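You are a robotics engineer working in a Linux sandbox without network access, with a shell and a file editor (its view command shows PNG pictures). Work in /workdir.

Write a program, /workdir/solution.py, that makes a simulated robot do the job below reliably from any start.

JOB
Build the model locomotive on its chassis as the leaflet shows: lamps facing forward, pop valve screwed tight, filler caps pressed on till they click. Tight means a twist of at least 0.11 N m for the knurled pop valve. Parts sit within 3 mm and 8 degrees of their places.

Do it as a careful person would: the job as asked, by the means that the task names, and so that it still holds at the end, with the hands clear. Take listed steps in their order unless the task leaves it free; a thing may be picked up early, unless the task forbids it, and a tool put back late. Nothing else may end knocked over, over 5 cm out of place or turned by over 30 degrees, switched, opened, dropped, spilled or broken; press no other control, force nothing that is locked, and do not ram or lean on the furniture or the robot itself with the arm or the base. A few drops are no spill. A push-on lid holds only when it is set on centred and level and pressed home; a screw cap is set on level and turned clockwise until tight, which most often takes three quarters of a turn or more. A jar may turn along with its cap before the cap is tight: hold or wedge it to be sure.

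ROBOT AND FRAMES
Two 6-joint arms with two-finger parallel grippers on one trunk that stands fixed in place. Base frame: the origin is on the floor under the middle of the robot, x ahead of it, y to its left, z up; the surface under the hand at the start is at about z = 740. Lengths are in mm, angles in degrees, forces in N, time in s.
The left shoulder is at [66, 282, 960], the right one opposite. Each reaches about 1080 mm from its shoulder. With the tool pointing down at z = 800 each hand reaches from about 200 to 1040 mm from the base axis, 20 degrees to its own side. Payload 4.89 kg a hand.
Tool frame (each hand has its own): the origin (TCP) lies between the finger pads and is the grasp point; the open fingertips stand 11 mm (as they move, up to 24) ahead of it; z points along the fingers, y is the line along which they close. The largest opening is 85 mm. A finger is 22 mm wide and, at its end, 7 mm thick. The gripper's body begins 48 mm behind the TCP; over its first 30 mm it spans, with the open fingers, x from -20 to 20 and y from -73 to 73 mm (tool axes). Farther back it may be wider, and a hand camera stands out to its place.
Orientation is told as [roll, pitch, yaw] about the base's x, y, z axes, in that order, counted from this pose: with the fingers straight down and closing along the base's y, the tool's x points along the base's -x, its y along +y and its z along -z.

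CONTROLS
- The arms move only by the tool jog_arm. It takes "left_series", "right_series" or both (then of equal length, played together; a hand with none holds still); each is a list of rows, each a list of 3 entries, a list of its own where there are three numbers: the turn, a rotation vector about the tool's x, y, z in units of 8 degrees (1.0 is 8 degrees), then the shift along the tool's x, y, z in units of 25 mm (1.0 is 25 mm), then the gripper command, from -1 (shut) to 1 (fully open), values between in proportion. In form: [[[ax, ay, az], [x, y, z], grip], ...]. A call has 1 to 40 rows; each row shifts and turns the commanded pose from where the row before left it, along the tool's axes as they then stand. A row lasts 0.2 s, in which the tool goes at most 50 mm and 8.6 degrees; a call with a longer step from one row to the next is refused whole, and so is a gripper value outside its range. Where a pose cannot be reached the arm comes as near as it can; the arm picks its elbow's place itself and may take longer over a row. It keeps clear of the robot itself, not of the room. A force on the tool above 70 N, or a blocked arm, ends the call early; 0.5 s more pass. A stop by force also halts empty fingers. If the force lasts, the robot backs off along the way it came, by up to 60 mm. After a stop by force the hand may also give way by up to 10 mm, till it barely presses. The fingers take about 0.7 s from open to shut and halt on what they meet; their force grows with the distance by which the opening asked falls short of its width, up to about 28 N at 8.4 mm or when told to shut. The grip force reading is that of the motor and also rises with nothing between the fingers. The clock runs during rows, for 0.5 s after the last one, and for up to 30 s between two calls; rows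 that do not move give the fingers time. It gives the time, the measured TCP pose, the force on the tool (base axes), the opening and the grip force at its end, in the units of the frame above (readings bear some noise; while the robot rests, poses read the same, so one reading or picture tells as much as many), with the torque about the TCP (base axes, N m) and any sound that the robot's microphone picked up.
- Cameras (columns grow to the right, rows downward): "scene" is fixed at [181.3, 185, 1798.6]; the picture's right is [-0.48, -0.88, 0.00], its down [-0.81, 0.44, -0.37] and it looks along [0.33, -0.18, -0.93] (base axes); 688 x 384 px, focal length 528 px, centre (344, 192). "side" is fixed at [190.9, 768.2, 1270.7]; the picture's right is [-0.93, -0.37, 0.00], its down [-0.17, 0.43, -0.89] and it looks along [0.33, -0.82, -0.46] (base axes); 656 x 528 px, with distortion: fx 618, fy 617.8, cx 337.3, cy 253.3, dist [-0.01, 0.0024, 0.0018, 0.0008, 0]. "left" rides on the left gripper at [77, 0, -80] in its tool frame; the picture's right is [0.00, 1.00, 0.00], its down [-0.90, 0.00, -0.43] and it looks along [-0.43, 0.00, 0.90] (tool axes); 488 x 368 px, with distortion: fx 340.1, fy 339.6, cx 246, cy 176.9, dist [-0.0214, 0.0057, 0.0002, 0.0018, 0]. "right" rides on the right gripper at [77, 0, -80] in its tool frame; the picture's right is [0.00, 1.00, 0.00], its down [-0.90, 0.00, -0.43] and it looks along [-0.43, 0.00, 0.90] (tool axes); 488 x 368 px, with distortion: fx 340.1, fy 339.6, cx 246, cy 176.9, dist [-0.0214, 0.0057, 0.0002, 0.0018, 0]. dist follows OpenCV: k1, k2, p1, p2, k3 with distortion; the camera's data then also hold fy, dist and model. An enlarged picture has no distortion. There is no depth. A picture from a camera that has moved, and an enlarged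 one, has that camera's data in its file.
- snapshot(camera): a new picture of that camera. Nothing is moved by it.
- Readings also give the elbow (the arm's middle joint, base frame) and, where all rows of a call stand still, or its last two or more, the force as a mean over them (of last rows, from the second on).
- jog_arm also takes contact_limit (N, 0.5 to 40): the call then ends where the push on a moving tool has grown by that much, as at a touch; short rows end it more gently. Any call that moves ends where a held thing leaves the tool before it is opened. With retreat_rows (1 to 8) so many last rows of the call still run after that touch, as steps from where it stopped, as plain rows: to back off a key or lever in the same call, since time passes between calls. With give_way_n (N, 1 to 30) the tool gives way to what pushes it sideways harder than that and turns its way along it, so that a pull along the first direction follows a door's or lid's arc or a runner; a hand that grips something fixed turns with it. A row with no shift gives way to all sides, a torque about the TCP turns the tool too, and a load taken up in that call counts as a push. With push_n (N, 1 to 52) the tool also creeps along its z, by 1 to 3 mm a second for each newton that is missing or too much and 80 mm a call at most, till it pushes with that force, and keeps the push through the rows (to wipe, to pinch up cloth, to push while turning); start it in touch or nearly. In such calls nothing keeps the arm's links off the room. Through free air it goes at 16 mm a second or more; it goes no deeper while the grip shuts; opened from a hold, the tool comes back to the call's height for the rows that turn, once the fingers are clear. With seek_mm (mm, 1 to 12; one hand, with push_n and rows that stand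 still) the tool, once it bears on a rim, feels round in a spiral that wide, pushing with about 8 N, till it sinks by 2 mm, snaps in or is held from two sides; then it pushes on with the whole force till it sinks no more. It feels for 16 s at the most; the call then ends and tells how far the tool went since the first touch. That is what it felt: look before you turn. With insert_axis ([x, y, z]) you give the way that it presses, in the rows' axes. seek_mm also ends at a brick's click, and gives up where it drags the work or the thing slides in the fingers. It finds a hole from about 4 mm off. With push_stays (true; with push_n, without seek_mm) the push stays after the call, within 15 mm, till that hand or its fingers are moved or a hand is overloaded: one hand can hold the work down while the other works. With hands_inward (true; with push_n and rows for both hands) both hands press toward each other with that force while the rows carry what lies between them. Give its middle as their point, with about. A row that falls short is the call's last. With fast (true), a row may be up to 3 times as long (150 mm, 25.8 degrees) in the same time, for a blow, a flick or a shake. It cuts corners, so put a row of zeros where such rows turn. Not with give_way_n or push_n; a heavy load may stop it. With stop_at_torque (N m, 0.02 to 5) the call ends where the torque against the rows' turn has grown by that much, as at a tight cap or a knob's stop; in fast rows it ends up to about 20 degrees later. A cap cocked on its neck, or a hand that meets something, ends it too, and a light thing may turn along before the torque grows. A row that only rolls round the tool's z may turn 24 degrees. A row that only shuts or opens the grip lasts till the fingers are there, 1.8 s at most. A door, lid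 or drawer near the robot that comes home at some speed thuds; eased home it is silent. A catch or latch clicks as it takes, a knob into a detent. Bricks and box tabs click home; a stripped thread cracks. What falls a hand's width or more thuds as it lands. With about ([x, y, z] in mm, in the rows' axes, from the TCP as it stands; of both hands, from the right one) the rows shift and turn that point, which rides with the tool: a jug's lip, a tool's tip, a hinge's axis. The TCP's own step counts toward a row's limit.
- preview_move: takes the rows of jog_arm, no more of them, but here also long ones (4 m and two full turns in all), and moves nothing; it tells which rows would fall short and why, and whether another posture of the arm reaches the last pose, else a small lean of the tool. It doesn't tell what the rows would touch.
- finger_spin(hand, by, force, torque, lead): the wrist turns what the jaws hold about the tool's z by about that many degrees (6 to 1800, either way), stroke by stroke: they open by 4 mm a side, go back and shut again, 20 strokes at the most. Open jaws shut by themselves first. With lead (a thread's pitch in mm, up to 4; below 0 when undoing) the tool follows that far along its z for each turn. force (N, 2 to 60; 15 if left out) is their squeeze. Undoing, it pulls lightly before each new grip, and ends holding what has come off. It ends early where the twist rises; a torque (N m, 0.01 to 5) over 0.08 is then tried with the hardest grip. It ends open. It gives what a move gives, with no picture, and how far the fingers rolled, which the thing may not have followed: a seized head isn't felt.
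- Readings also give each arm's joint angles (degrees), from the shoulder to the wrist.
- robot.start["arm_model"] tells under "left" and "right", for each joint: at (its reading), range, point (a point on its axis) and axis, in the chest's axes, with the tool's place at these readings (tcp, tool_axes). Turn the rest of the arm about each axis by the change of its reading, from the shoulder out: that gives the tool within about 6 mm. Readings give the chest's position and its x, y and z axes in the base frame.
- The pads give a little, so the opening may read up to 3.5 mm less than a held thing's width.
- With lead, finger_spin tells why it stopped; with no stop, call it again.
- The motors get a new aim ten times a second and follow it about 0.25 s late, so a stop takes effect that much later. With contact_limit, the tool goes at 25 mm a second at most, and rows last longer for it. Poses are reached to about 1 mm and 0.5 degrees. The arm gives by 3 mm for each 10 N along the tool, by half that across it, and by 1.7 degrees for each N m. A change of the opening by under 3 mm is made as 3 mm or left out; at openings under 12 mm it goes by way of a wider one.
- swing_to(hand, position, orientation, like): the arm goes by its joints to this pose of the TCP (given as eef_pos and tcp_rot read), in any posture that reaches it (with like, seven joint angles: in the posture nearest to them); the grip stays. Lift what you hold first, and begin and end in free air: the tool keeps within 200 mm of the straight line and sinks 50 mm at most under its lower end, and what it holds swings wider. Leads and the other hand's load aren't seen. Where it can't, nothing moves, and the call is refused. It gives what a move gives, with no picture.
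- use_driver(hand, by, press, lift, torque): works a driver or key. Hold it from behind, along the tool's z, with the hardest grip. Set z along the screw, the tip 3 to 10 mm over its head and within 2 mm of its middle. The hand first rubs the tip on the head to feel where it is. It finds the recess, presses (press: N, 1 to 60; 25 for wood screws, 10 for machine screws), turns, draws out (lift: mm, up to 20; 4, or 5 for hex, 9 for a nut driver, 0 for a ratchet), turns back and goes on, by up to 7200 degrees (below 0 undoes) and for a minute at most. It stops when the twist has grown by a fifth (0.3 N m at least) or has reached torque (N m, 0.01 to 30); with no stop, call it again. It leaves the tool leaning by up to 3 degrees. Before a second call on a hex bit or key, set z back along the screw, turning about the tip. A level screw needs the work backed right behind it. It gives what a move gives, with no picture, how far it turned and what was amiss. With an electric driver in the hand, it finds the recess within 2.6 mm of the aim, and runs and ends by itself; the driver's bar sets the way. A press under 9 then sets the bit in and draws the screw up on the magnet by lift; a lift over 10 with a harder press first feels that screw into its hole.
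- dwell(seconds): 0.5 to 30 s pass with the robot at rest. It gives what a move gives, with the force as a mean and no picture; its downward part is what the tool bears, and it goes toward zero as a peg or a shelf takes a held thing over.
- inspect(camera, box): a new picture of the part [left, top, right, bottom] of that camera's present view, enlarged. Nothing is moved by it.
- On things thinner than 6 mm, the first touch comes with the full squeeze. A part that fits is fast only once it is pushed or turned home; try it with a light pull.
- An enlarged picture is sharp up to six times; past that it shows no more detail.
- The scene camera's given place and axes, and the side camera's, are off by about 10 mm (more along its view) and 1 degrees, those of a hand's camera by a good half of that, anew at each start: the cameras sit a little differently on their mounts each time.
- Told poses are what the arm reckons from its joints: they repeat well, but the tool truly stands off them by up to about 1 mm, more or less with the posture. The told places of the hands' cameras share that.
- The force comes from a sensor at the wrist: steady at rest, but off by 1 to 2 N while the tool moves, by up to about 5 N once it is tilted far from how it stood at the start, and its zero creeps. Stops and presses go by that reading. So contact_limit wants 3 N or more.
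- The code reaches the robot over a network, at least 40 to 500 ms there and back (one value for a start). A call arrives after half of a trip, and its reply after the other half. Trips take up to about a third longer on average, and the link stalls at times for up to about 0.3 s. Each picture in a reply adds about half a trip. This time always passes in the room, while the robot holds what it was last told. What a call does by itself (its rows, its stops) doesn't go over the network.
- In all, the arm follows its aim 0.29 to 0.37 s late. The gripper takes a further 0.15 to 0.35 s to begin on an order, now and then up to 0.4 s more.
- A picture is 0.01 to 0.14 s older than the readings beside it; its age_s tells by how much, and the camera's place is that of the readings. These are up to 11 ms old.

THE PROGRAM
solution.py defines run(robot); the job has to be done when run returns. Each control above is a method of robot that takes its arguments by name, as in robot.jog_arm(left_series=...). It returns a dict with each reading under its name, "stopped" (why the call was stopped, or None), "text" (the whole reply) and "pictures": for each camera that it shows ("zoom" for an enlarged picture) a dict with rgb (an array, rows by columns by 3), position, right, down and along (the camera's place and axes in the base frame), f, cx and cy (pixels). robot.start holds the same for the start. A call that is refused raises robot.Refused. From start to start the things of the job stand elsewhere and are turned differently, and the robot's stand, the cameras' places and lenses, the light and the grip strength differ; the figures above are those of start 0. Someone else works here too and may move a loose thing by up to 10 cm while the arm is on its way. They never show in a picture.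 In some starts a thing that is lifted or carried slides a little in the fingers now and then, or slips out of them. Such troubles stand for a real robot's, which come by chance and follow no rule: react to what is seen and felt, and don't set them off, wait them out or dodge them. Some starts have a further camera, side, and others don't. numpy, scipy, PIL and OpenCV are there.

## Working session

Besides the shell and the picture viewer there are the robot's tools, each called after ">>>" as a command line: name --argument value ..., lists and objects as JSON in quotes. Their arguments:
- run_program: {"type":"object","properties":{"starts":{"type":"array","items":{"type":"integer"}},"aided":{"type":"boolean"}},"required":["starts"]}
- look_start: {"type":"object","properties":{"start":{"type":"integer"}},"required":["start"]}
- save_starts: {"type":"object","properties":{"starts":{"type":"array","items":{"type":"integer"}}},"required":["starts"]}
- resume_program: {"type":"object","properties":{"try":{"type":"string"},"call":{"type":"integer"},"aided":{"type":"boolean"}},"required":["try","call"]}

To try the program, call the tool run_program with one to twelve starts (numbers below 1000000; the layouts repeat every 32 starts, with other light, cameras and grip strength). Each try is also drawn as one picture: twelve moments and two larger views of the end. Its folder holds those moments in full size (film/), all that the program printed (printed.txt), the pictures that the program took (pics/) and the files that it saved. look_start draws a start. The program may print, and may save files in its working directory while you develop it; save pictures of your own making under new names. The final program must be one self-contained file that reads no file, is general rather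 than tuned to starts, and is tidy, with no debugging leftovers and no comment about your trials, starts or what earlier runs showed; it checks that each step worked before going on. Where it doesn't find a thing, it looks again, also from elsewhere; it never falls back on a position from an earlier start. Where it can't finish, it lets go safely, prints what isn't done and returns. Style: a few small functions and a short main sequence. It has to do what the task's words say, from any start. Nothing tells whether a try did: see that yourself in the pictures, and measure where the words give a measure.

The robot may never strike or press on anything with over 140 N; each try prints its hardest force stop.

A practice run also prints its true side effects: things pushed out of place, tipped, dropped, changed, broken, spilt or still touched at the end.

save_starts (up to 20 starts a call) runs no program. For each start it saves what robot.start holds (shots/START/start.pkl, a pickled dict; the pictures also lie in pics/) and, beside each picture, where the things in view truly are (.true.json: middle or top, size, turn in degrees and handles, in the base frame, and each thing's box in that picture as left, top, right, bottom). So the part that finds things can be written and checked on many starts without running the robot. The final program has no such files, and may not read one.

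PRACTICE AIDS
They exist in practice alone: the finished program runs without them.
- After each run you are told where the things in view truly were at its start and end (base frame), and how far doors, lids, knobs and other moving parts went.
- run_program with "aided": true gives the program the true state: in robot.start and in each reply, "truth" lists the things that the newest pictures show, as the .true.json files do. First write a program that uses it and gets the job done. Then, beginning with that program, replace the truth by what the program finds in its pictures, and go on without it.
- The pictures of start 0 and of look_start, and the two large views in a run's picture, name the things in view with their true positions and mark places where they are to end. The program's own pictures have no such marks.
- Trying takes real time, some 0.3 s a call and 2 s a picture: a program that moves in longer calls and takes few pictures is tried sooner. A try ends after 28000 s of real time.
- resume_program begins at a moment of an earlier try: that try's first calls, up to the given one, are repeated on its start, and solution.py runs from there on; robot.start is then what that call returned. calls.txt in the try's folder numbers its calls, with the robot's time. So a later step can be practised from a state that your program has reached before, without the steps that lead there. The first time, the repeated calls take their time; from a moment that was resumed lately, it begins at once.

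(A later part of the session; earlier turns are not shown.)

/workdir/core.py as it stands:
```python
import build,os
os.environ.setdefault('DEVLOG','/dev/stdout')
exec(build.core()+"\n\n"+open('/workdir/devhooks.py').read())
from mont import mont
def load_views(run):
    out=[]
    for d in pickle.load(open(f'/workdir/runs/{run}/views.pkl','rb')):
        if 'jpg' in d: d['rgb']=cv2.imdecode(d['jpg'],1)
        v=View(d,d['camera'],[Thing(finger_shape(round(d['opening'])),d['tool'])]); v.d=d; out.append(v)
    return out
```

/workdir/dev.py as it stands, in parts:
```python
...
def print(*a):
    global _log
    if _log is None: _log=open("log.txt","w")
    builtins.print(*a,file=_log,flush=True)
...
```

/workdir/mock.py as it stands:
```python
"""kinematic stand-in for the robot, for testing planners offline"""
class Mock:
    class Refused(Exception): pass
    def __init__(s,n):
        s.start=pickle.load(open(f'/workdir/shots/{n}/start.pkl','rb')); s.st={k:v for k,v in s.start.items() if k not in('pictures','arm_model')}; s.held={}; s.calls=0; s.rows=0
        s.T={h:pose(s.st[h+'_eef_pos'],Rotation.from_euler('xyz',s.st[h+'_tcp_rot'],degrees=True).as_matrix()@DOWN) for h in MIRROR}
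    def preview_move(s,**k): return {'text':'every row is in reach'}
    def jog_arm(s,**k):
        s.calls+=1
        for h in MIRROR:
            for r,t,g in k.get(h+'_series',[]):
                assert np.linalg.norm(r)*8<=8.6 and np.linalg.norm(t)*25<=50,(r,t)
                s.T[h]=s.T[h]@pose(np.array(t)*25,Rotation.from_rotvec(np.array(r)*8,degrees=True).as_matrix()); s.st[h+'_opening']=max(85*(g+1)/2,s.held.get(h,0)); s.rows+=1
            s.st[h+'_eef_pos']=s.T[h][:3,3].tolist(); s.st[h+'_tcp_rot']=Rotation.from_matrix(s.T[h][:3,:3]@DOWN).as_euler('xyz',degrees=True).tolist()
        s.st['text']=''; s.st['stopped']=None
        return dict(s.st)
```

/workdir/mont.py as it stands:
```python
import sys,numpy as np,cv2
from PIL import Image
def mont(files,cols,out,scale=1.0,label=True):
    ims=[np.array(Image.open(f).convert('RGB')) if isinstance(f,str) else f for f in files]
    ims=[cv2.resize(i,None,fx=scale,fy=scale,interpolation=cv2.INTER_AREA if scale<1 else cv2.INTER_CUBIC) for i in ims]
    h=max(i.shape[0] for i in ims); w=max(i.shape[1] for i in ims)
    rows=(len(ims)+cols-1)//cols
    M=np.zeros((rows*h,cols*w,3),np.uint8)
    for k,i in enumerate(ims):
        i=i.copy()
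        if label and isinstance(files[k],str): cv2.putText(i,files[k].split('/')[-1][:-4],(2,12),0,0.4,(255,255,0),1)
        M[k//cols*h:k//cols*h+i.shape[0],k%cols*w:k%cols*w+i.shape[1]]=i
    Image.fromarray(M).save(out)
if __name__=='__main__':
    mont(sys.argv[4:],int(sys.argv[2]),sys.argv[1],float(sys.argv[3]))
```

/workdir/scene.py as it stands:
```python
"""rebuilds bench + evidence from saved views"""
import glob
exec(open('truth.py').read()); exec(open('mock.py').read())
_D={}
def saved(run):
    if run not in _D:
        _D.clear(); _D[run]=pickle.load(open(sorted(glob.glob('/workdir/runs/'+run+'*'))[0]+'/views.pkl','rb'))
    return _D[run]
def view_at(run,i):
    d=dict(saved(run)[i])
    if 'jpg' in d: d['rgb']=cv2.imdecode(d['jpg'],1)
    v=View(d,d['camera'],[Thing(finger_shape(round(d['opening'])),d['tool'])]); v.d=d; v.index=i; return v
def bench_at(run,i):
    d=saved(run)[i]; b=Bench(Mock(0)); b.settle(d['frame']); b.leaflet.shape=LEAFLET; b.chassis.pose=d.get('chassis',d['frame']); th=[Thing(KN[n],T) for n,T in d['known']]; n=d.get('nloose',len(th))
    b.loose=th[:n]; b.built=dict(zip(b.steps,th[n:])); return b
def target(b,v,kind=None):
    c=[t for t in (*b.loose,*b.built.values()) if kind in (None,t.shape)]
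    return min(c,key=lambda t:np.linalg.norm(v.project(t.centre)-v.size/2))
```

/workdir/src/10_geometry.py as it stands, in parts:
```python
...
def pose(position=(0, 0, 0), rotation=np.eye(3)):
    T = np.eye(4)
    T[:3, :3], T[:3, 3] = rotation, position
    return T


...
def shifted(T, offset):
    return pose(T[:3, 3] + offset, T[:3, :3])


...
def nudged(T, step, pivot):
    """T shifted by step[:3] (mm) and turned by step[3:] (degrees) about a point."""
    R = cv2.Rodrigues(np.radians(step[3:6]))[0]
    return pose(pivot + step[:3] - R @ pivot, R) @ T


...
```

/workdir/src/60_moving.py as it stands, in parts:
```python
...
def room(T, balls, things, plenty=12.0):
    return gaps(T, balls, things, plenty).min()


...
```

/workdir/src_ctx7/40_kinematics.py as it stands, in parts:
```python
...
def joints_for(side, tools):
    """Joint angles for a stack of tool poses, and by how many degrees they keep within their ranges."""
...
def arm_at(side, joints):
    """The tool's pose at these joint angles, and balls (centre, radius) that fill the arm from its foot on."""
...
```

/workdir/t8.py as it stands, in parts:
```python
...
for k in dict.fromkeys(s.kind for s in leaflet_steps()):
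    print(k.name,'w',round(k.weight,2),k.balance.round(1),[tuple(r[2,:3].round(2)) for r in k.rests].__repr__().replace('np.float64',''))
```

```bash
cd /workdir && export OMP_NUM_THREADS=1 OPENBLAS_NUM_THREADS=1 DEVLOG=/tmp/x.log; sed -n 280,335p runs/019_start5/log.txt | sed "s/np.float64//g; s/  */ /g; s/\([0-9]\.[0-9][0-9]\)[0-9]*/\1/g" | cut -c1-220; cat > t33.py <<'E'
import core; from core import *
import pickle
exec(open('scene.py').read())
np.set_printoptions(precision=1,suppress=True,linewidth=160)
d=saved('019_start5')[183]
print(d['tool'], d['opening'], d['frame'])
for dz in (0,-20,-40):
    T=shifted(d['tool'],dz*Z)
    j,m=joints_for('left',T); print(j,m)
    b=arm_at('left',j)[1]
    if dz==0: print(b)
E
python3 t33.py
```

```text
[1276 1341 #666] last look 169 0.76 165 [-0.04 -0.07 0. ] [ 0.55 0.62 -0.03]
[1278 1346 #669] gripped gas tank opening 21.7 of 22.0 miss [-0.15 0.27 -0.57 0.37 0.21 -0.02] F [-0.2 0.1 -0.6]
[1280 1348 #671] weight gas tank 0.36 [ 0.4 0.4 -1.8]
[1285 1356 #675] in hand 170 0.8 [0.17 0.01 0.27] [-0.08 -0.58 -0. ]
[1285 1356 #676] chassis 171 0.83 200 [ 0.55 -0.46 -0. ] [ 0.36 0.57 -0. -0. 0. -0.08]
[1288 1360 #678] < jog_arm {'contact_limit': 4} {'stopped': "stopped in row 8 (right hand): the force on the tool changed by as much as was asked; the commanded pose now lies on the row's line, as far along as the tool g
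[1288 1360 #678] touch [-0.12 0.11 -0.07 0.24 0.04 0.1 ] F [0.2 0.8 0.1] op 21.7
[1290 1364 #680] ===== gas tank
[1297 1372 #687] examined gas tank right 173 0.85 0.97 0.0 [-0.1 -0.1 -0.1 -0. -0.1 -0.4]
[1297 1372 #687] in place? gas tank [-0.05 -0.15 -0.08] 0.07
[1297 1372 #687] in place? gas tank [-0.05 -0.15 -0.08] 0.07
[1297 1372 #687] ===== coal bunker
[1309 1393 #695] examined coal bunker left 175 0.68 0.72 0.0 [ 1.4 1.3 -1. 0.3 -0.5 -0. ]
[1309 1393 #695] plan left cost 1.31 w 7.6 grip [ 7.2 0.05 87.16] leans [(10.0), (10.0)]
[1318 1406 #700] last look 176 0.61 92 [-0.11 -0.02 0.23] [-0.17 1.72 0. ]
[1320 1412 #703] gripped coal bunker opening 7.8 of 7.6 miss [-0.72 -0.4 -0.72 -0.25 -0.32 -0.11] F [ 1.8 -0.4 0.2]
[1322 1414 #705] weight coal bunker 2.34 [ 2. -0.9 -2.3]
[1326 1421 #709] in hand 177 0.31 [ 0.01 0.03 -0.01] [0.26 0.13 0.24]
[1327 1421 #709] slid? 0.53 [-2.58 0.05 -2.54] [ 0.41 -5.38 0.28]
[1329 1421 #710] chassis 178 0.69 149 [-0.18 0.01 0. ] [ 0.36 0.48 -0. -0. 0. -0.04]
[1331 1426 #712] < jog_arm {'contact_limit': 4} {'stopped': "stopped in row 3 (left hand): the force on the tool changed by as much as was asked; the commanded pose now lies on the row's line, as far along as the tool go
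[1331 1426 #712] touch [ 0.05 1.51 11.99 0.34 0.25 -0.21] F [ 1.7 -0.5 0.2] op 7.8
[1334 1429 #713] push [ 0.14 1.85 11.87 0.44 0.05 -0.16] F [ 0.2 -1.2 6.7]
[1354 1446 #714] < jog_arm {'push_n': 12, 'insert_axis': [-0.25, -0.01, 0.96], 'seek_mm': 4} {'the left tool went since the first touch': [-2.6, -2.4, -4.4]} | the left tool went since the first touch: [-2.6, -2.4, -4.4]
[1354 1446 #714] seek [ 2.63 -0.83 7.54 0.24 -0.14 1.3 ] F [ 4.6 -1.2 5.7]
[1358 1450 #719] in hand 179 0.54 [-0. 0.02 0.01] [ 0.37 -0.02 0.09]
[1360 1450 #719] slid? 0.6 [-5.07 0.02 -4.63] [ 0.28 -18.68 -0.01]
[1361 1450 #720] chassis 180 0.66 91 [-0.29 0.16 0. ] [ 0.2 0.25 -0. -0. 0. -0.01]
[1364 1456 #722] < jog_arm {'contact_limit': 4} {'stopped': "stopped in row 3 (left hand): the force on the tool changed by as much as was asked; the commanded pose now lies on the row's line, as far along as the tool go
[1365 1456 #722] touch [ 0.2 0.75 11.63 0.36 0.17 0.05] F [ 2.2 -0.5 1. ] op 7.8
[1367 1458 #723] push [ 0.29 0.89 11.62 0.46 0.17 0.05] F [ 1.6 -0.3 5.9]
[1387 1475 #724] < jog_arm {'push_n': 12, 'insert_axis': [-0.55, -0.01, 0.83], 'seek_mm': 4} {'the left tool went since the first touch': [1.0, -3.2, -2.6]} | the left tool went since the first touch: [1.0, -3.2, -2.6]
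[1387 1475 #724] seek [3.52 1.84 8.82 0.37 0.09 0.01] F [1.6 0.4 7.6]
[1390 1480 #729] in hand 181 0.45 [-0.02 0.01 -0.03] [0.25 0.28 0.01]
[1391 1480 #729] slid? 0.51 [2.19 0.01 1.9 ] [ 0.27 6.11 -0.04]
[1392 1480 #730] chassis 182 0.88 45 [ 0.81 -0.11 -0. ] [ 0.31 0.96 -0. -0. 0. -0.06]
[1395 1485 #732] < jog_arm {'contact_limit': 4} {'stopped': "stopped in row 3 (left hand): the force on the tool changed by as much as was asked; the commanded pose now lies on the row's line, as far along as the tool go
[1395 1485 #732] touch [ 0.85 1.11 12.95 0.17 -0.52 -0.2 ] F [ 3.2 -0.3 1.5] op 7.8
[1397 1487 #733] push [ 0.92 1.21 12.86 0.16 -0.43 -0.15] F [2. 0. 5.5]
[1417 1504 #734] < jog_arm {'push_n': 12, 'insert_axis': [-0.46, -0.01, 0.88], 'seek_mm': 4} {'the left tool went since the first touch': [-1.6, -1.2, -6.8]} | the left tool went since the first touch: [-1.6, -1.2, -6.8]
[1417 1504 #734] seek [ 1.82 -0.34 6.48 0.16 -0.25 -0.64] F [ 5.1 -1.1 6.1]
[1419 1506 #735] SETBACK the coal bunker would not go on 
[1430 1524 #741] in hand 183 0.53 [-0. 0. 0.] [ 0.1 0.02 -0.08]
[1431 1524 #741] slid? 0.71 [-4.81 -0.01 2.93] [ -0. -10.51 -0.2 ]
[1435 1529 #743] < jog_arm {'contact_limit': 3} {'hardest press of base, trunk or arm so far': '64 N'} | the left forearm leant on something, up to 64 N / hardest press of base, trunk or arm so far: 64 N
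[1437 1531 #744] < jog_arm {} {'hardest press of base, trunk or arm so far': '64 N'} | the left forearm leant on something, up to 64 N / hardest press of base, trunk or arm so far: 64 N
[1439 1534 #745] < jog_arm {} {'hardest press of base, trunk or arm so far': '64 N'} | the left forearm leant on something, up to 56 N / hardest press of base, trunk or arm so far: 64 N
[1439 1535 #746] < jog_arm {} {'hardest press of base, trunk or arm so far': '64 N'} | hardest press of base, trunk or arm so far: 64 N
[1440 1537 #747] < jog_arm {} {'hardest press of base, trunk or arm so far': '64 N'} | hardest press of base, trunk or arm so far: 64 N
[1440 1537 #747] ===== coal bunker
[1440 1539 #748] < jog_arm {} {'hardest press of base, trunk or arm so far': '64 N'} | hardest press of base, trunk or arm so far: 64 N
[1441 1542 #750] < jog_arm {} {'hardest press of base, trunk or arm so far': '64 N'} | hardest press of base, trunk or arm so far: 64 N
[1443 1545 #753] < jog_arm {} {'hardest press of base, trunk or arm so far': '64 N'} | hardest press of base, trunk or arm so far: 64 N
[1445 1545 #754] chassis anew 184 [0.86 0.86 0.86] [ 0.15 -0.41 -0. -0. 0. 0.02] [ 0.46 0.54 -0. -0. 0. -0.04]
[1446 1549 #756] < jog_arm {} {'hardest press of base, trunk or arm so far': '64 N'} | hardest press of base, trunk or arm so far: 64 N
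[1451 1553 #759] < jog_arm {} {'hardest press of base, trunk or arm so far': '64 N'} | hardest press of base, trunk or arm so far: 64 N
[[   0.4   -0.9    0.2  650.3]
 [  -0.8   -0.5   -0.4 -394.9]
 [   0.5    0.    -0.9  846.5]
 [   0.     0.     0.     1. ]] 7.8 [[  0.    1.    0.  628.7]
 [ -1.    0.    0.  -80.5]
 [  0.   -0.    1.  821.4]
 [  0.    0.    0.    1. ]]
[ 44.4  73.7  25.7 126.3  81.8 166.6] 1.36295306853836
[[  60.   420.   840.    65. ]
 [  60.   420.   900.    65. ]
 [  60.   420.   960.    65. ]
 [  60.   420.   990.    65. ]
 [ -36.6  321.5  960.    62. ]
 [   5.   280.7  977.    62. ]
 [  46.6  239.9  994.1   62. ]
 [  88.2  199.1 1011.1   62. ]
 [ 129.8  158.3 1028.2   62. ]
 [ 171.5  117.5 1045.2   62. ]
 [ 213.1   76.7 1062.3   62. ]
 [ 254.7   35.9 1079.3   62. ]
 [ 346.4  129.4 1079.3   50. ]
 [ 380.9   95.6 1071.3   50. ]
 [ 415.4   61.8 1063.2   50. ]
 [ 449.9   27.9 1055.2   50. ]
 [ 484.5   -5.9 1047.2   50. ]
 [ 519.   -39.8 1039.2   50. ]
 [ 553.5  -73.6 1031.1   50. ]
 [ 588.  -107.4 1023.1   50. ]
 [ 622.5 -141.3 1015.1   50. ]
 [ 637.9 -125.6 1015.1   48. ]
 [ 578.4 -186.3 1015.1   45. ]
 [ 524.1 -222.6 1008.3   48. ]
 [ 562.3 -260.1 1035.4   45. ]
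 [ 593.  -286.1 1077.9   45. ]
 [ 601.7 -302.7 1042.6   45. ]
 [ 610.5 -319.3 1007.2   45. ]
 [ 619.2 -335.9  971.9   45. ]]
[ 44.4  74.8  26.4 128.1  81.8 166.6] 1.36295306853836
[ 44.4  76.1  26.8 129.7  81.8 166.6] 1.36295306853836
```

```bash
cd /workdir && sed -n 738,748p runs/019_start5/calls.txt | cut -c1-400; ls runs/019_start5/film runs/019_start5/pics | head -40; cat devhooks.py
```

```text
738 1520.2 s jog_arm
739 1522.8 s jog_arm
740 1524.2 s jog_arm
741 1524.4 s inspect
742 1526.3 s jog_arm
743 1528.8 s jog_arm
744 1530.7 s jog_arm
745 1533.5 s jog_arm
746 1534.9 s jog_arm
747 1537.0 s jog_arm
748 1538.8 s jog_arm
runs/019_start5/film:
00_0s.png
01_55s.png
02_104s.png
03_198s.png
04_329s.png
05_511s.png
06_785s.png
07_972s.png
08_1225s.png
09_1523s.png
10_1894s.png
11_2316s.png

runs/019_start5/pics:
000_left.json
000_left.png
000_right.json
000_right.png
000_scene.json
000_scene.png
000_side.json
000_side.png
006_zoom.json
006_zoom.png
010_zoom.json
010_zoom.png
014_zoom.json
014_zoom.png
018_zoom.json
018_zoom.png
022_zoom.json
022_zoom.png
026_zoom.json
026_zoom.png
033_zoom.json
033_zoom.png
036_zoom.json
036_zoom.png
040_zoom.json
import builtins, time, pickle, os, traceback
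_LOG = None; _T0 = time.time(); _NOW = [0.0, 0]; SAVED = []
np.set_printoptions(precision=2, suppress=True, linewidth=200)
def LOG(*a):
    global _LOG
    if not a: return
    if _LOG is None: _LOG = open(os.environ.get("DEVLOG", "log.txt"), "w")
    a = [round(float(x), 2) if isinstance(x, (float, np.floating)) else x for x in a]
    builtins.print("[%4.0f %4.0f #%d]" % (time.time() - _T0, _NOW[0], _NOW[1]), *a, file=_LOG, flush=True)
def P6(T): return np.r_[T[:3, 3], turn_vector(T)].round(2)
class Spy:
    """passes calls on, counts them and logs stops and sounds"""
    def __init__(s, robot): s._r = robot; s.start = robot.start; s.Refused = robot.Refused; s.last = robot.start
    def __getattr__(s, name):
        f = getattr(s._r, name)
        def call(**k):
            r = f(**k); _NOW[1] += 1; s.last = r
            if 'time_s' in r: _NOW[0] = r['time_s']
            extra = {n: v for n, v in r.items() if not n.startswith(('left', 'right', 'chest')) and n not in ('text', 'pictures', 'time_s', 'truth', 'stops so far') and v}
            if extra or name == 'finger_spin' or 'seek_mm' in k or 'out of reach' in r['text'] or 'fall short' in r['text']:
                LOG('   <', name, {n: v for n, v in k.items() if 'series' not in n}, extra, '|', ' / '.join(l for l in r['text'].splitlines() if not l.startswith(('left_', 'right_', 'chest', 'time_s', 'left joints', 'right joints')))[:330])
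            return r
        return call
_view = Hand.view_of
def _saved_view(self, *a):
    v = _view(self, *a); v.index = len(SAVED); v.call = _NOW[1]
    SAVED.append(dict(call=_NOW[1], side=self.side, jpg=cv2.imencode('.png', v.rgb, [cv2.IMWRITE_PNG_COMPRESSION, 1])[1], f=v.f, cx=v.middle[0], cy=v.middle[1], camera=v.camera, tool=self.pose, opening=self.opening,
                      truth=self.robot.last.get('truth'), known=[(getattr(t.shape, 'name', ''), t.pose.copy()) for t in (BENCH[0].loose + list(BENCH[0].built.values()))], nloose=len(BENCH[0].loose),
                      frame=BENCH[0].frame.copy(), chassis=BENCH[0].chassis.pose.copy(), cast=self.cast, held=self.load and self.load[0].shape.name, by=traceback.extract_stack()[-4:-1][::-1].__repr__().count('overlook') and 'overlook' or [f.name for f in traceback.extract_stack()[-5:-1]]))
    return v
Hand.view_of = _saved_view
BENCH = []
_init = Bench.__init__
def _binit(self, robot): _init(self, robot); BENCH[:] = [self]
Bench.__init__ = _binit
def dump(): pickle.dump(SAVED, open('views.pkl', 'wb'))
def overlay(view, things, scale=1, others=()):
    im = cv2.resize(view.rgb, None, fx=scale, fy=scale, interpolation=cv2.INTER_CUBIC)
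    for t in things:
        e = visible_edges(t.shape, t.pose, view, [o for o in others if o is not t])
        for u in view.project(apply(t.pose, e[:, :3])): cv2.circle(im, tuple(np.round((u + .5) * scale - .5).astype(int)), 0 if scale < 2 else 1, (0, 255, 255), -1)
    return im
_run = run
def run(robot):
    try: _run(Spy(robot))
    except Exception: LOG(traceback.format_exc())
    dump()
```

View /workdir/runs/019_start5/film/09_1523s.png

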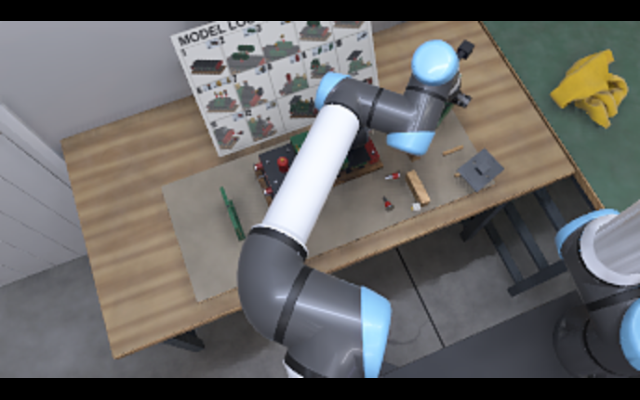

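```bash
cd /workdir && export OMP_NUM_THREADS=1 OPENBLAS_NUM_THREADS=1 DEVLOG=/tmp/x.log; cat > t33.py <<'E'
import core; from core import *
import pickle
exec(open('scene.py').read())
np.set_printoptions(precision=1,suppress=True,linewidth=160)
d=saved('019_start5')[183]; b=bench_at('019_start5',183)
T0=d['tool']
for ang in (0,10.5,-10.5):
  for dz in (0,-15,-25):
    T=shifted(nudged(T0,np.r_[0,0,0,ang*T0[:3,1]],T0[:3,3]),dz*Z)
    j,m=joints_for('left',T)
    a=arm_at('left',j)[1]
    r={getattr(t.shape,'name','?'):round(room(pose(),a[12:],[t],200),1) for t in b.built.values()}
    print(ang,dz,round(m,1),sorted(r.items(),key=lambda x:x[1])[:2])
E
python3 t33.py
```

```text
0 0 1.4 [('smokebox door', np.int64(-24)), ('chimney', np.int64(35))]
0 -15 1.4 [('smokebox door', np.int64(-27)), ('chimney', np.int64(20))]
0 -25 1.4 [('smokebox door', np.int64(-28)), ('chimney', np.int64(10))]
10.5 0 0.2 [('smokebox door', np.int64(-18)), ('chimney', np.int64(-4))]
10.5 -15 0.2 [('smokebox door', np.int64(-19)), ('chimney', np.int64(-13))]
10.5 -25 0.2 [('chimney', np.int64(-23)), ('smokebox door', np.int64(-19))]
-10.5 0 -14.0 [('smokebox door', np.int64(-21)), ('chimney', np.int64(48))]
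-10.5 -15 -14.0 [('smokebox door', np.int64(-23)), ('dome', np.int64(41))]
-10.5 -25 -14.0 [('smokebox door', np.int64(-24)), ('dome', np.int64(31))]
```

```bash
cd /workdir && export OMP_NUM_THREADS=1 OPENBLAS_NUM_THREADS=1 DEVLOG=/tmp/x.log; cat vw.py; O=1 python3 vw.py 019_start5 176 177 178 179 181 183
```

```text
"""vw.py RUN idx... : pictures (with O=1 overlays of known parts) """
import sys
from core import *
exec(open('truth.py').read())
import glob
run=sorted(glob.glob('runs/'+sys.argv[1]+'*'))[0]; D=pickle.load(open(run+'/views.pkl','rb')); ims=[]
for i in sys.argv[2:]:
    d=D[int(i)]
    if 'jpg' in d: d['rgb']=cv2.imdecode(d['jpg'],1)
    v=View(d,d['camera'],[Thing(finger_shape(round(d['opening'])),d['tool'])])
    th=[Thing(KN[n],T) for n,T in d['known']]+([Thing(CHASSIS,d['chassis'])] if 'chassis' in d else [])
    im=overlay(v,[t for t in th if v.shows(t.centre,-200)],1,th) if os.environ.get('O') else v.rgb.copy()
    cv2.putText(im,i,(2,14),0,0.5,(255,255,0),1); ims.append(im)
mont(ims,int(os.environ.get('C',4)),'v/a.png',float(os.environ.get('S',0.8)))
```

View /workdir/v/a.png

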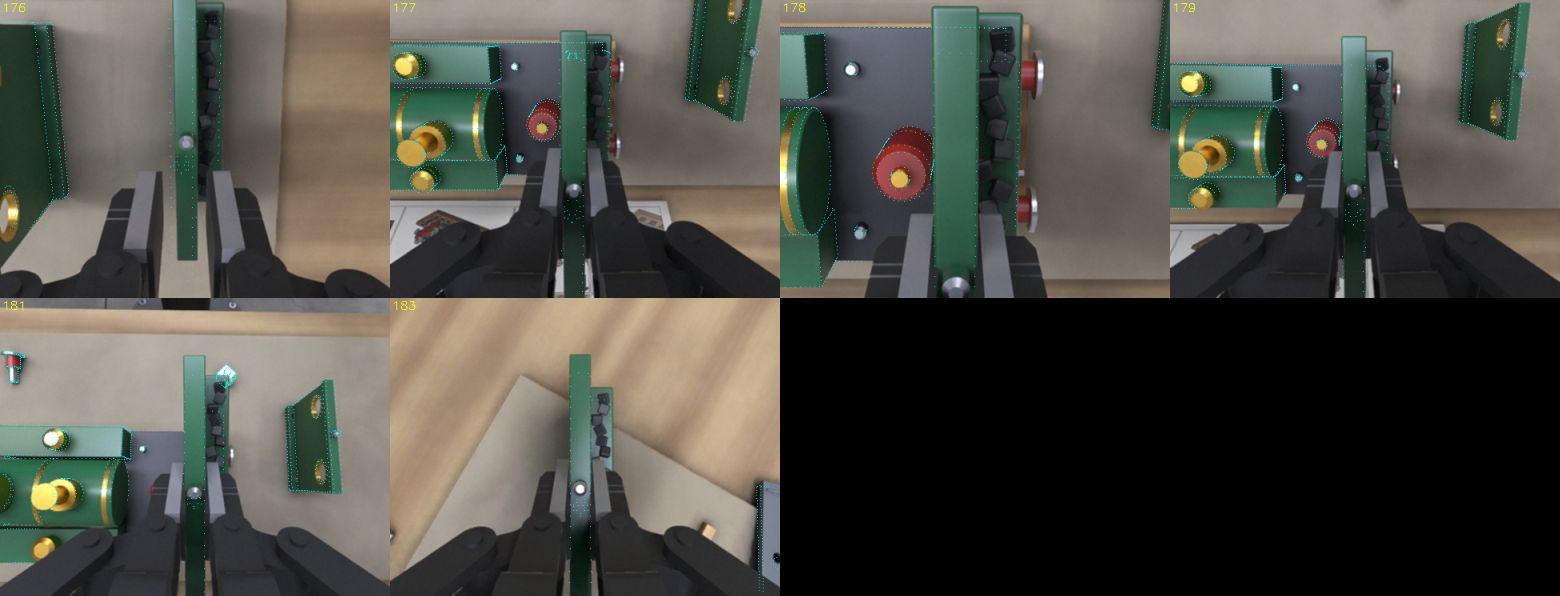

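```bash
cd /workdir && for r in 018_start1 018_start3 018_start4 018_start13 019_start2 019_start5 019_start6 019_start7 019_start8 019_start9; do echo "== $r"; ./L $r | grep -E "gripped|in hand|slid\?|touch \[|seek \[|SETBACK" | awk '/gripped/{g=$3" "$4; next} /in hand/{h=$0; s=""; next} /slid\?/{s=$0; print g" | "h" | "s; f=1; next} /touch|seek/{if(f||/seek/)print "      "g" "$0; if(/touch/)f=0} /SETBACK/{print}' | sed 's/[0-9]*#[0-9]* //g' | cut -c1-200; done
```

```text
== 018_start1
SETBACK no free way for the hand 
== 018_start3
SETBACK the fingers did not close on the filler cap 
coal bunker | in hand 164 0.48 [0.06 -0.03 0.02] [-0.17 -0.79 -0.21] | slid? 0.62 [-10.91 -0.03 -2.08] [-0.27 -16.8 -0.33]
      coal bunker touch [0.01 2.22 15.61 1.38 -0.11 0.11] F [0.2 -0.7 -0.8] op 8.0
      coal bunker seek [-0.7 6.79 9.96 1.5 0.31 -2.7 ] F [0.1 1. 4. ]
      coal bunker seek [3.59 2.04 5.44 0.92 0.16 -0.5 ] F [3.1 -0.3 3.5]
coal bunker | in hand 168 0.52 [0.01 -0.03 -0.04] [-0.37 0.18 -0.48] | slid? 0.61 [1.03 -0.02 -2.09] [-0.44 1.11 -0.25]
      coal bunker touch [0.19 -1.07 8.24 -0.19 -0.11 -0.12] F [0.1 -0.9 -0.6] op 8.0
      coal bunker seek [0.54 2.47 -1.79 1.21 -0.13 -0.03] F [0.8 -1.2 -0.1]
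cab roof | in hand 182 0.55 [-0.1 -0.03 -0.01] [0.16 0.2 -0.26] | slid? 0.55 [-0.12 -0.03 -0.02] [0.16 0.23 -0.27]
      cab roof touch [-0.06 -0.21 -0.37 -0.33 0.17 -0.15] F [0.3 1. -0.2] op 22.0
buffer opening | in hand 189 0.48 [0.43 0.02 0.35] [0. -0.22 -0.06] | slid? 0.6 [-0.18 0.03 1.6 ] [0. -1.48 -0.09]
      buffer opening touch [0.24 -0.46 7.78 -0.36 0.01 0.15] F [1.8 0.3 -0.7] op 21.7
      buffer opening seek [0.56 -0.47 32.92 0.3 0.48 -0.43] F [-2.3 -9.7 -2.1]
      buffer opening seek [0.13 0.29 31.37 -0.05 0.07 0.07] F [-0.4 -7.9 -0.8]
      buffer opening seek [0.04 0.31 30.07 -0.13 0.39 -0.37] F [0.3 -8. -2.5]
SETBACK the buffer would not go on 
buffer opening | in hand 221 0.54 [0.16 -0.04 0.17] [-0.01 -0.18 0.03] | slid? 0.6 [-0.55 -0.04 1.26] [0. -1.27 -0.01]
      buffer opening touch [1.22 0.38 30.05 0.2 -0.32 -0.13] F [0.7 -1.1 -0.6] op 21.7
      buffer opening seek [1.04 0.03 29.11 0.05 -0.53 -0.53] F [-1.4 -7.7 -1.1]
      buffer opening seek [-0.54 1.21 27.92 -0.4 -0.62 -0.41] F [-2.7 -9.4 -1.2]
      buffer opening seek [0.32 0.06 27.08 -0.14 -0.23 -0.68] F [-1.8 -7.8 -0.6]
SETBACK the buffer would not go on 
      buffer opening seek [0.05 0.99 26.94 -0.08 0.23 -0.37] F [1.5 -8.2 -1.4]
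      buffer opening seek [0.84 -0.42 25.57 0.01 0.15 -0.43] F [-2. -7.6 -1.7]
      buffer opening seek [-0.48 0.28 24.55 -0.06 0.28 -1.07] F [-0.1 -8.2 -3.5]
SETBACK the buffer would not go on 
buffer opening | in hand 273 0.29 [0.11 0. 0.09] [-0.01 -0.09 0.05] | slid? 0.36 [-0.13 -0. 3.93] [-0.01 -19.65 0.01]
      buffer opening touch [-0.35 -0.45 24.43 0.12 0.19 -0.37] F [0.6 -1.2 -0.5] op 21.7
      buffer opening seek [-0.01 -0.1 22.98 -0.19 0.39 -0.56] F [1.8 -7.9 -1.3]
      buffer opening seek [-0.22 -0.07 21.83 0.04 0.5 -0.39] F [1. -8.2 -3.1]
      buffer opening seek [0.82 -0.46 20.97 -0.13 0.69 -0.47] F [0. -7.5 -1. ]
SETBACK the buffer would not go on 
      buffer opening seek [-0.13 -0.33 19.48 -0.06 -0.53 -0.77] F [0.5 -9.3 -3.4]
      buffer opening seek [0.25 -0.96 18.38 0.09 -0.55 -0.5 ] F [0.8 -8.7 -3.1]
      buffer opening seek [-1.23 0.49 17.53 0.1 -0.21 -0.97] F [-2.4 -9.7 -1.2]
SETBACK the buffer would not go on 
buffer opening | in hand 294 0.5 [-0.12 0.06 -0.08] [-0. -0.13 0.05] | slid? 0.51 [-0.47 0.05 0.43] [-0. -3.5 -0.04]
      buffer opening touch [0.73 -0.22 17.01 0.34 -0.38 -0.28] F [0.7 -0.7 -0.8] op 21.7
      buffer opening seek [0.25 -0.11 16.08 0.04 -0.95 -0.45] F [-1.3 -8.3 -2.7]
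      buffer opening seek [0.22 0.69 15.05 0.12 -0.6 -0.36] F [-1.2 -8.1 -2.3]
      buffer opening seek [-0.48 0.95 14.22 0.15 -0.33 -0.5 ] F [-0.1 -6.9 -2.7]
SETBACK the buffer would not go on 
buffer opening | in hand 340 0.16 [-0.05 -0.01 -0.05] [-0.03 0.23 0.01] | slid? 0.25 [-0.14 0. 7.97] [-0.01 12.75 0.02]
      buffer opening touch [-0.31 -0.27 14.99 0.21 -0.16 -0.23] F [0.2 -2.1 -0.7] op 21.7
      buffer opening seek [-0.06 -0.99 13.54 0.18 0.37 -0.49] F [-1.8 -10.4 1.5]
      buffer opening seek [1.05 0.42 12.54 0.02 0.31 -0.52] F [0.8 -7.8 -1.1]
      buffer opening seek [0.23 0.22 11.3 0.1 0.52 -0.27] F [0.8 -8. -1.9]
SETBACK the buffer would not go on 
      buffer opening seek [-0.09 -0.02 11.57 -0.06 0.56 -0.46] F [0.7 -7.3 -0.6]
      buffer opening seek [-0.72 -0.83 10.64 -0.03 0.49 -0.75] F [-2.3 -8.7 0.6]
      buffer opening seek [0.56 0.16 9.43 0.15 0.47 -0.37] F [0.6 -6.2 -2.7]
SETBACK the buffer would not go on 
buffer opening | in hand 374 0.49 [-0.06 0.04 -0.04] [0.01 -0.05 0.02] | slid? 0.48 [-0.1 0.05 -0.28] [0. -0.67 0. ]
      buffer opening touch [-0.24 -0.23 8.57 -0.04 0.05 -0.16] F [0.2 -2.5 -1.4] op 21.7
      buffer opening seek [-0.64 -1.19 7.56 0.25 -0.24 -0.36] F [0.7 -8.1 -2.7]
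buffer opening | in hand 380 0.53 [-0.05 0.06 -0.03] [-0. -0.14 0.1 ] | slid? 0.54 [-0.06 0.07 -0.04] [-0. -0.61 0.08]
      buffer opening touch [0.01 -0.01 7.56 0.21 0.01 -0.14] F [0.2 -2.3 -1.4] op 21.7
      buffer opening seek [0.09 -0.17 6.4 0.17 -0.13 -0.34] F [-0.2 -8.7 -3.3]
buffer opening | in hand 382 0.54 [-0.27 0.06 -0.17] [-0. 0.07 0.07] | slid? 0.57 [-0.16 0.07 -0.62] [-0.01 0.99 0.1 ]
      buffer opening touch [0.01 -0.28 6.15 0.03 0.06 0.13] F [0. -2.4 -1.8] op 21.7
      buffer opening seek [-0.08 -0.84 5.27 0.14 -0.34 -0.27] F [1.4 -8. -1.7]
SETBACK the buffer would not go on 
buffer opening | in hand 384 0.49 [-0.05 0.06 -0.02] [-0. -0.03 0.03] | slid? 0.49 [-0.05 0.06 -0.14] [-0. -0.24 0.02]
== 018_start4
smokebox opening | in hand 86 0.49 [0.03 0.04 0.03] [-0.01 0.11 0.07] | slid? 0.57 [-1.2 0.01 1.82] [0.02 1. 0.11]
      smokebox opening touch [0.54 -0.43 5.45 0.03 -0.21 0.07] F [1.4 -1.6 -2. ] op 53.4
lamp opening | in hand 212 0.54 [-0.06 -0.05 -0.07] [-0.11 -0.29 -0.02] | slid? 0.66 [-0.35 -0.04 -0.01] [-0.1 -3.1 0.01]
      lamp opening touch [0.13 0.24 7.86 0.15 0.21 0.08] F [-0.2 -1.4 0.9] op 17.9
SETBACK no lamp was found 
SETBACK no lamp was found 
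lamp opening | in hand 497 0.52 [-0.08 0.05 -0.08] [0.07 0.22 0.06] | slid? 0.57 [0.16 0.05 -0.09] [0.09 4.86 0.05]
      lamp opening touch [-0.12 0.96 -0.25 0.48 0.28 0.09] F [2.8 -0.3 2.7] op 17.9
== 018_start13
SETBACK the side tank has left the fingers 
SETBACK the side tank has left the fingers 
dome opening | in hand 128 0.54 [-0.08 0.07 -0.07] [-0.17 0.18 -0. ] | slid? 0.59 [1.03 0.09 -1.96] [-0.2 -0.52 0.01]
      dome opening touch [-0.51 -0.55 2.31 -0.12 0.16 0.06] F [-0.7 -0.3 0.5] op 28.0
      dome opening seek [-4.99 0.35 -0.48 -1.12 0.25 1.28] F [-1.5 10.7 6.8]
SETBACK the pop valve has left the fingers 
cab roof | in hand 194 0.47 [0.43 0.02 0.19] [-0.12 0.03 0.02] | slid? 0.64 [-0.19 0. 2.19] [0.06 -1.78 0.01]
      cab roof touch [0.51 -0.46 -0.85 -0.22 -0.05 0.01] F [-1.3 -0.2 0.1] op 30.0
lamp opening | in hand 215 0.3 [0.11 0.04 0.06] [0.04 -0.09 0.01] | slid? 0.42 [-0.33 0.01 2.54] [0. -8.47 0.01]
      lamp opening touch [0.3 0.2 7.84 0.26 0.24 0.07] F [-1.8 -0.6 -0.2] op 18.1
== 019_start2
side tank | in hand 47 0.53 [-0.09 -0.06 0.09] [-0.21 -0.29 -0.38] | slid? 0.67 [-0.92 -0.06 1.61] [-0.17 1.01 -0.37]
      side tank touch [0.28 0.57 -0.16 0.14 -0.26 0.23] F [0.7 -0.6 -1.5] op 23.9
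cab front | in hand 144 0.5 [-0.11 -0.03 0.01] [0.06 -0.05 -0.4 ] | slid? 0.58 [-0.72 -0.03 2.38] [0.31 0.36 -0.4 ]
      cab front touch [0.19 0.33 -2.5 0.42 -0.03 0.07] F [0.3 1.9 0.4] op 7.6
cab roof | in hand 151 0.54 [-0.08 -0.01 -0.09] [0.13 0.38 -0.08] | slid? 0.58 [-0.27 -0.02 -0.16] [0.11 0.55 -0.08]
      cab roof touch [0.37 -0.08 -0.24 -0.27 0.2 -0.12] F [-0.7 -0.5 1.5] op 22.0
== 019_start5
side tank | in hand 47 0.41 [0.16 0.04 0.03] [0.15 -0.11 0.33] | slid? 0.51 [0.37 0.04 1.27] [0.16 -0.75 0.28]
      side tank touch [1.51 -0.39 5.73 -0.04 -0.29 -0.39] F [-0.5 -1.7 -2.2] op 23.9
SETBACK the filler cap is no longer where it was 
chimney opening | in hand 108 0.46 [-0.09 0.05 -0.07] [0.15 0.1 -0. ] | slid? 0.46 [-0.03 0.06 -0.3 ] [0.17 0.07 -0. ]
      chimney opening touch [0.04 -0.22 -0.4 0.19 -0.13 0.14] F [0.5 0.4 0.2] op 22.3
dome opening | in hand 119 0.5 [0.06 0.07 0.05] [-0.16 0.04 -0. ] | slid? 0.53 [-0.01 0.07 0.24] [-0.17 0.71 0. ]
      dome opening touch [-0.98 0.1 0.26 0.04 0.13 -0.02] F [0. 0. -0.4] op 27.9
pop valve | in hand 126 0.5 [0.38 0.01 0.33] [0.01 -0. 0.01] | slid? 0.7 [-0.49 0.06 2.21] [0.17 -18.03 -0.13]
SETBACK the pop valve has left the fingers 
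      pop valve touch [0.95 -0.5 3.92 0.17 -0.39 0.09] F [3.3 -1.4 -0.4] op 20.1
coal bunker | in hand 177 0.31 [0.01 0.03 -0.01] [0.26 0.13 0.24] | slid? 0.53 [-2.58 0.05 -2.54] [0.41 -5.38 0.28]
      coal bunker touch [0.05 1.51 11.99 0.34 0.25 -0.21] F [1.7 -0.5 0.2] op 7.8
      coal bunker seek [2.63 -0.83 7.54 0.24 -0.14 1.3 ] F [4.6 -1.2 5.7]
coal bunker | in hand 179 0.54 [-0. 0.02 0.01] [0.37 -0.02 0.09] | slid? 0.6 [-5.07 0.02 -4.63] [0.28 -18.68 -0.01]
      coal bunker touch [0.2 0.75 11.63 0.36 0.17 0.05] F [2.2 -0.5 1. ] op 7.8
      coal bunker seek [3.52 1.84 8.82 0.37 0.09 0.01] F [1.6 0.4 7.6]
coal bunker | in hand 181 0.45 [-0.02 0.01 -0.03] [0.25 0.28 0.01] | slid? 0.51 [2.19 0.01 1.9 ] [0.27 6.11 -0.04]
      coal bunker touch [0.85 1.11 12.95 0.17 -0.52 -0.2 ] F [3.2 -0.3 1.5] op 7.8
      coal bunker seek [1.82 -0.34 6.48 0.16 -0.25 -0.64] F [5.1 -1.1 6.1]
SETBACK the coal bunker would not go on 
coal bunker | in hand 183 0.53 [-0. 0. 0.] [0.1 0.02 -0.08] | slid? 0.71 [-4.81 -0.01 2.93] [-0. -10.51 -0.2 ]
      coal bunker touch [-0.2 0.45 6.67 0.29 0.26 -0.15] F [0. 0.5 -2.7] op 7.8
SETBACK the cab front is no longer where it was 
cab front | in hand 208 0.36 [0.21 -0.02 0.14] [0.13 -0.08 0.02] | slid? 0.61 [1.68 -0.02 -0.15] [0.11 1.42 -0.18]
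cab front | in hand 212 0.37 [0.02 0.01 0.01] [0.16 -0.12 0.03] | slid? 0.51 [-7.91 0.01 5.02] [0.07 -20.69 0. ]
      cab front touch [0.01 -0.08 8.2 -0.33 -0.18 -0.06] F [-1.6 -1.7 0.8] op 8.1
      cab front seek [0.7 -3.44 3.59 -0.73 0.21 0.02] F [-5.3 -1.4 5.7]
cab front | in hand 214 0.55 [0. 0. -0.] [0.39 -0.03 -0.23] | slid? 0.58 [-4.54 -0. 1.16] [0.32 -7.58 -0.24]
      cab front touch [0.06 -0.4 11.05 -0.14 0.03 0.36] F [-1.5 -1.9 -0.1] op 8.1
      cab front seek [-3.84 -3.52 6.43 -1.14 0.03 0.16] F [0.7 -1.4 7.8]
cab front | in hand 216 0.22 [0.01 0.01 0. ] [0.18 -0.03 0.11] | slid? 0.29 [-4.84 0.01 0.63] [0.1 -5.5 0.11]
      cab front touch [0.66 -0.63 6.94 -0.35 -0.36 0.28] F [-1.6 -2.4 0.3] op 8.1
      cab front seek [-1.64 5.41 -2.99 0.16 0.5 -0.41] F [-2.4 -1.5 1.2]
== 019_start6
SETBACK the filler cap has left the fingers 
smokebox opening | in hand 137 0.39 [-0.07 -0. 0.02] [-0.04 -0.16 -0.02] | slid? 0.69 [-1.46 0.02 1.37] [-0.11 -0.07 0.15]
      smokebox opening touch [0.01 0.83 8.51 0.28 -0.24 0.25] F [0.2 -0.4 -1.5] op 53.6
      smokebox opening seek [1.09 -1.98 0.3 -1.02 0.06 0.04] F [-0.6 -0.1 -1.5]
SETBACK the pop valve has left the fingers 
SETBACK the coal bunker is no longer where it was 
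      cab front seek [-1.14 -0.46 0.12 0.19 0.27 -0.68] F [0.6 -0.5 0.4]
buffer opening | in hand 241 0.5 [-0.28 -0.01 -0.2 ] [-0.01 0.59 -0.02] | slid? 0.64 [1.73 0.02 4.73] [0.08 16.14 0.19]
SETBACK the buffer has slid too far in the fingers 
SETBACK the buffer has left the fingers 
buffer opening | in hand 267 0.54 [-0.24 0.05 -0.16] [0. 0.13 -0. ] | slid? 0.56 [0.22 0.05 -1.18] [0.03 0.02 -0.01]
buffer opening | in hand 275 0.49 [0.06 0.02 0.08] [0.01 0.01 -0.05] | slid? 0.54 [-0.6 0.04 1.44] [0.01 -0.63 -0.04]
      buffer opening touch [0.38 -0.55 11.69 -0.06 -0.06 -0.01] F [0.9 0.3 -0.8] op 21.6
lamp opening | in hand 284 0.4 [0.31 0.03 0.22] [0.02 0.11 0.04] | slid? 0.63 [-0.65 0.07 3.19] [0.12 -1.57 0.11]
      lamp opening touch [0.09 -0.01 -1.19 0.13 0.21 0.19] F [-0.5 0.5 1.3] op 17.9
lamp opening | in hand 291 0.53 [-0.1 -0.02 -0.02] [-0.05 -0.06 0.02] | slid? 0.68 [0.09 -0. 1.12] [-0.07 -10.04 0.02]
SETBACK the lamp has slid too far in the fingers 
lamp opening | in hand 302 0.5 [-0.22 0.04 -0.17] [0.12 -0.03 0.02] | slid? 0.56 [0.03 0.02 -1.28] [0.03 -0. 0.05]
SETBACK the fingers did not close on the lamp 
lamp opening | in hand 317 0.51 [0.01 0.06 0.03] [0.12 -0.61 0.1 ] | slid? 0.6 [-0.16 0.08 0.5 ] [0.11 -2.52 0.13]
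      lamp opening touch [3.07 0.01 7.71 -0.37 -0.17 0.03] F [0.3 0.2 -0.5] op 16.1
      lamp opening seek [9.65 -0.68 -0.6 0.32 -0.97 0.08] F [0.6 -0.1 0.3]
SETBACK the fingers met something on their way to the lamp 
SETBACK the fingers met something on their way to the lamp 
lamp opening | in hand 414 0.42 [0.49 0.01 0.41] [0.02 -0.54 0. ] | slid? 0.56 [1.91 0.01 0.84] [0.03 9.86 0.01]
SETBACK the lamp has slid too far in the fingers 
      lamp opening touch [150.03 -0.04 -12.06 -0.13 0.16 0.11] F [-0.6 -0.3 0.1] op 16.1
SETBACK no free way for the hand 
SETBACK no free way for the hand 
SETBACK the lamp is no longer where it was 
SETBACK the fingers did not close on the lamp 
lamp opening | in hand 533 0.28 [0.36 -0. 0.3 ] [0. -0.46 0.01] | slid? 0.35 [2.79 0. 0.83] [0.01 19.68 -0.01]
== 019_start7
smokebox opening | in hand 90 0.5 [-0.2 0. -0.19] [-0.08 0.54 0.05] | slid? 0.6 [0.12 0.04 -1.23] [-0.07 -0.32 0.08]
      smokebox opening touch [-0.07 0.07 -0.15 -0.08 -0.03 -0.12] F [0.3 0.5 -2. ] op 53.2
== 019_start8
smokebox opening | in hand 86 0.34 [0. 0.03 -0.03] [-0.04 0.46 0.08] | slid? 0.43 [1.3 0.02 -1.55] [-0.03 -0.77 0.02]
      smokebox opening touch [0.38 0.04 8.05 0.01 -0.12 0.23] F [0.5 -0.3 -2.1] op 53.7
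gas tank | in hand 126 0.36 [0.07 0.02 0.04] [0.13 -0.12 0. ] | slid? 0.37 [0.11 0.02 0.02] [0.12 -0.27 0. ]
      gas tank touch [0.26 -0.48 -0.11 0.12 0.08 -0.13] F [0.4 -1.2 1.3] op 22.1
== 019_start9
boiler opening | in hand 79 0.51 [-0.14 0.03 -0.09] [0.06 -0.13 0.12] | slid? 0.58 [0.03 0.03 -0.85] [0.02 -1.23 0.15]
      boiler opening touch [0.73 -0.46 0.77 0.02 -0.14 -0.12] F [-0.4 -0.5 -2. ] op 59.5
buffer opening | in hand 154 0.33 [0.37 -0.02 0.23] [-0.06 -0.11 0.08] | slid? 0.44 [0.56 -0.02 0.85] [0.04 8.4 0. ]
      buffer opening touch [0.18 0.16 0.35 -0.14 0.37 -0.12] F [-1.1 -2.4 -0.5] op 21.6
```

```bash
cd /workdir && cat src/30_vision.py
```

```text
# ---------------------------------------------------------------- seeing

class View:
    """A picture without distortion, with its camera's pose and the things that ride on that camera."""

    def __init__(self, picture, camera, riders=()):
        self.rgb, self.f = picture["rgb"], picture["f"]
        self.middle = np.array([picture["cx"], picture["cy"]])
        self.size = np.array(self.rgb.shape[1::-1])
        self.camera, self.riders = camera, list(riders)
        self.tones = cv2.GaussianBlur(np.log(self.rgb.astype(np.float32) + 25), (0, 0), 0.8)

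    @property
    def eye(self):
        return self.camera[:3, 3]

    def project(self, points):
        local = (points - self.eye) @ self.camera[:3, :3]
        return self.middle + self.f * local[..., :2] / np.maximum(local[..., 2:], 1.0)

    def rays(self, pixels):
        return unit(np.c_[(pixels - self.middle) / self.f, np.ones(len(pixels))]) @ self.camera[:3, :3].T

    def scale(self, points):
        """Pixels to the millimetre."""
        return self.f / np.maximum((points - self.eye) @ self.camera[:3, 2], 1.0)

    def shows(self, points, margin=3):
        pixels = self.project(points)
        return np.all((pixels > margin) & (pixels < self.size - 1 - margin), axis=-1)


def hidden(eye, points, things, slack=0.6):
    """Which points lie behind one of the things."""
    result = np.zeros(len(points), bool)
    rays, lengths = unit(points - eye), np.linalg.norm(points - eye, axis=1)
    for thing in things:
        result |= thing.hits(eye, rays)[0] < lengths - slack
    return result


def visible_edges(shape, T, view, others):
    edges = shape.outline(apply(inverse(T), view.eye))
    edges = edges[view.shows(apply(T, edges[:, :3]))]
    edges = edges[::len(edges) // 700 + 1]
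    return edges[~hidden(view.eye, apply(T, edges[:, :3]), [*view.riders, Thing(shape, T), *others])]


def trace_edges(view, T, edges, reach):
    """Looks across each edge for a step in the picture about `reach` mm off at most.

    Returns the pixels of the steps, the normals, the steps' trustworthiness and their distance in pixels."""
    points = apply(T, edges[:, :3])
    pixels = view.project(points)
    along = unit(view.project(points + 0.1 * edges[:, 3:] @ T[:3, :3].T) - pixels)
    normals = along[:, ::-1] * [-1, 1]
    spread = max(1.2, reach * np.median(view.scale(points)))
    ways = np.arange(-int(2 * spread) - 3, int(2 * spread) + 4)
    profile = 0
    for aside in (-1.5, 0, 1.5):
        where = (pixels[:, None] + ways[:, None] * normals[:, None] + aside * along[:, None]).astype(np.float32)
        profile += cv2.remap(view.tones, where[..., 0], where[..., 1], cv2.INTER_LINEAR,
                             borderMode=cv2.BORDER_REPLICATE) / 3
    slope = np.linalg.norm(profile[:, 2:] - profile[:, :-2], axis=2)
    before, here, after = slope[:, :-2], slope[:, 1:-1], slope[:, 2:]
    merit = (here >= before) * (here >= after) * here / (here + 0.25) * np.exp(-0.5 * (ways[2:-2] / spread) ** 2)
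    best = np.arange(len(edges)), merit.argmax(1)
    a, b, c = before[best], here[best], after[best]
    offsets = ways[2:-2][best[1]] + np.clip(0.5 * (a - c) / np.minimum(a - 2 * b + c, -1e-6), -1, 1)
    trust = np.clip((b - 0.04) / 0.15, 0, 1) * (merit[best] > 0)
    return pixels + offsets[:, None] * normals, normals, trust, offsets, spread


def leeway(shifts, turns, axes=np.eye(3)):
    """Weights that allow a pose to stray by so many millimetres along the axes and degrees about them."""
    weights = np.kron(np.eye(2), axes.T) / np.r_[shifts * np.ones(3), turns * np.ones(3)][:, None]
    return weights.T @ weights


def fit_edges(shape, start, views, others=(), reaches=(2.0, 1.2, 0.7, 0.4, 0.3), prior=leeway(10, 10)):
    """Moves a pose, as far as the prior allows, until the shape's edges lie on those in the pictures."""
    T = start
    for reach in reaches:
        traced = []
        for view in views:
            edges = visible_edges(shape, T, view, others)
            if len(edges) > 5:
                traced.append((view, edges[:, :3], *trace_edges(view, T, edges, reach)))
        for _ in range(4):
            centre = apply(T, shape.centre)
            normal, pull = prior, prior @ np.r_[apply(start, shape.centre) - centre, turn_vector(start @ inverse(T))]
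            for view, points, steps, normals, trust, _, spread in traced:
                points = apply(T, points)
                pixels = view.project(points)
                misses = np.sum((steps - pixels) * normals, 1)
                slant = -np.sum(normals * (pixels - view.middle), 1) / view.f
                gain = np.c_[normals, slant] @ view.camera[:3, :3].T * view.scale(points)[:, None]
                jacobian = np.c_[gain, np.radians(np.cross(points - centre, gain))]
                variance = max(len(points), 40) * (0.12 + (0.08 * view.scale(centre)) ** 2)
                weighted = jacobian.T * trust ** 2 / (1 + (2 * misses / spread) ** 2) / variance
                normal, pull = normal + weighted @ jacobian, pull + weighted @ misses
            T = nudged(T, np.linalg.solve(normal, pull), centre)
    return T


def edge_support(shape, T, views, others=()):
    """The share of the shape's visible edges that the pictures bear out, and how many those are."""
    hits = [np.zeros(0)]
    for view in views:
        edges = visible_edges(shape, T, view, others)
        if len(edges) > 5:
            _, _, trust, offsets, spread = trace_edges(view, T, edges, 0.25)
            hits.append(np.sqrt(trust) * np.exp(-0.5 * (offsets / spread) ** 2))
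    hits = np.concatenate(hits)
    return hits.sum() / max(len(hits), 20), len(hits)
```

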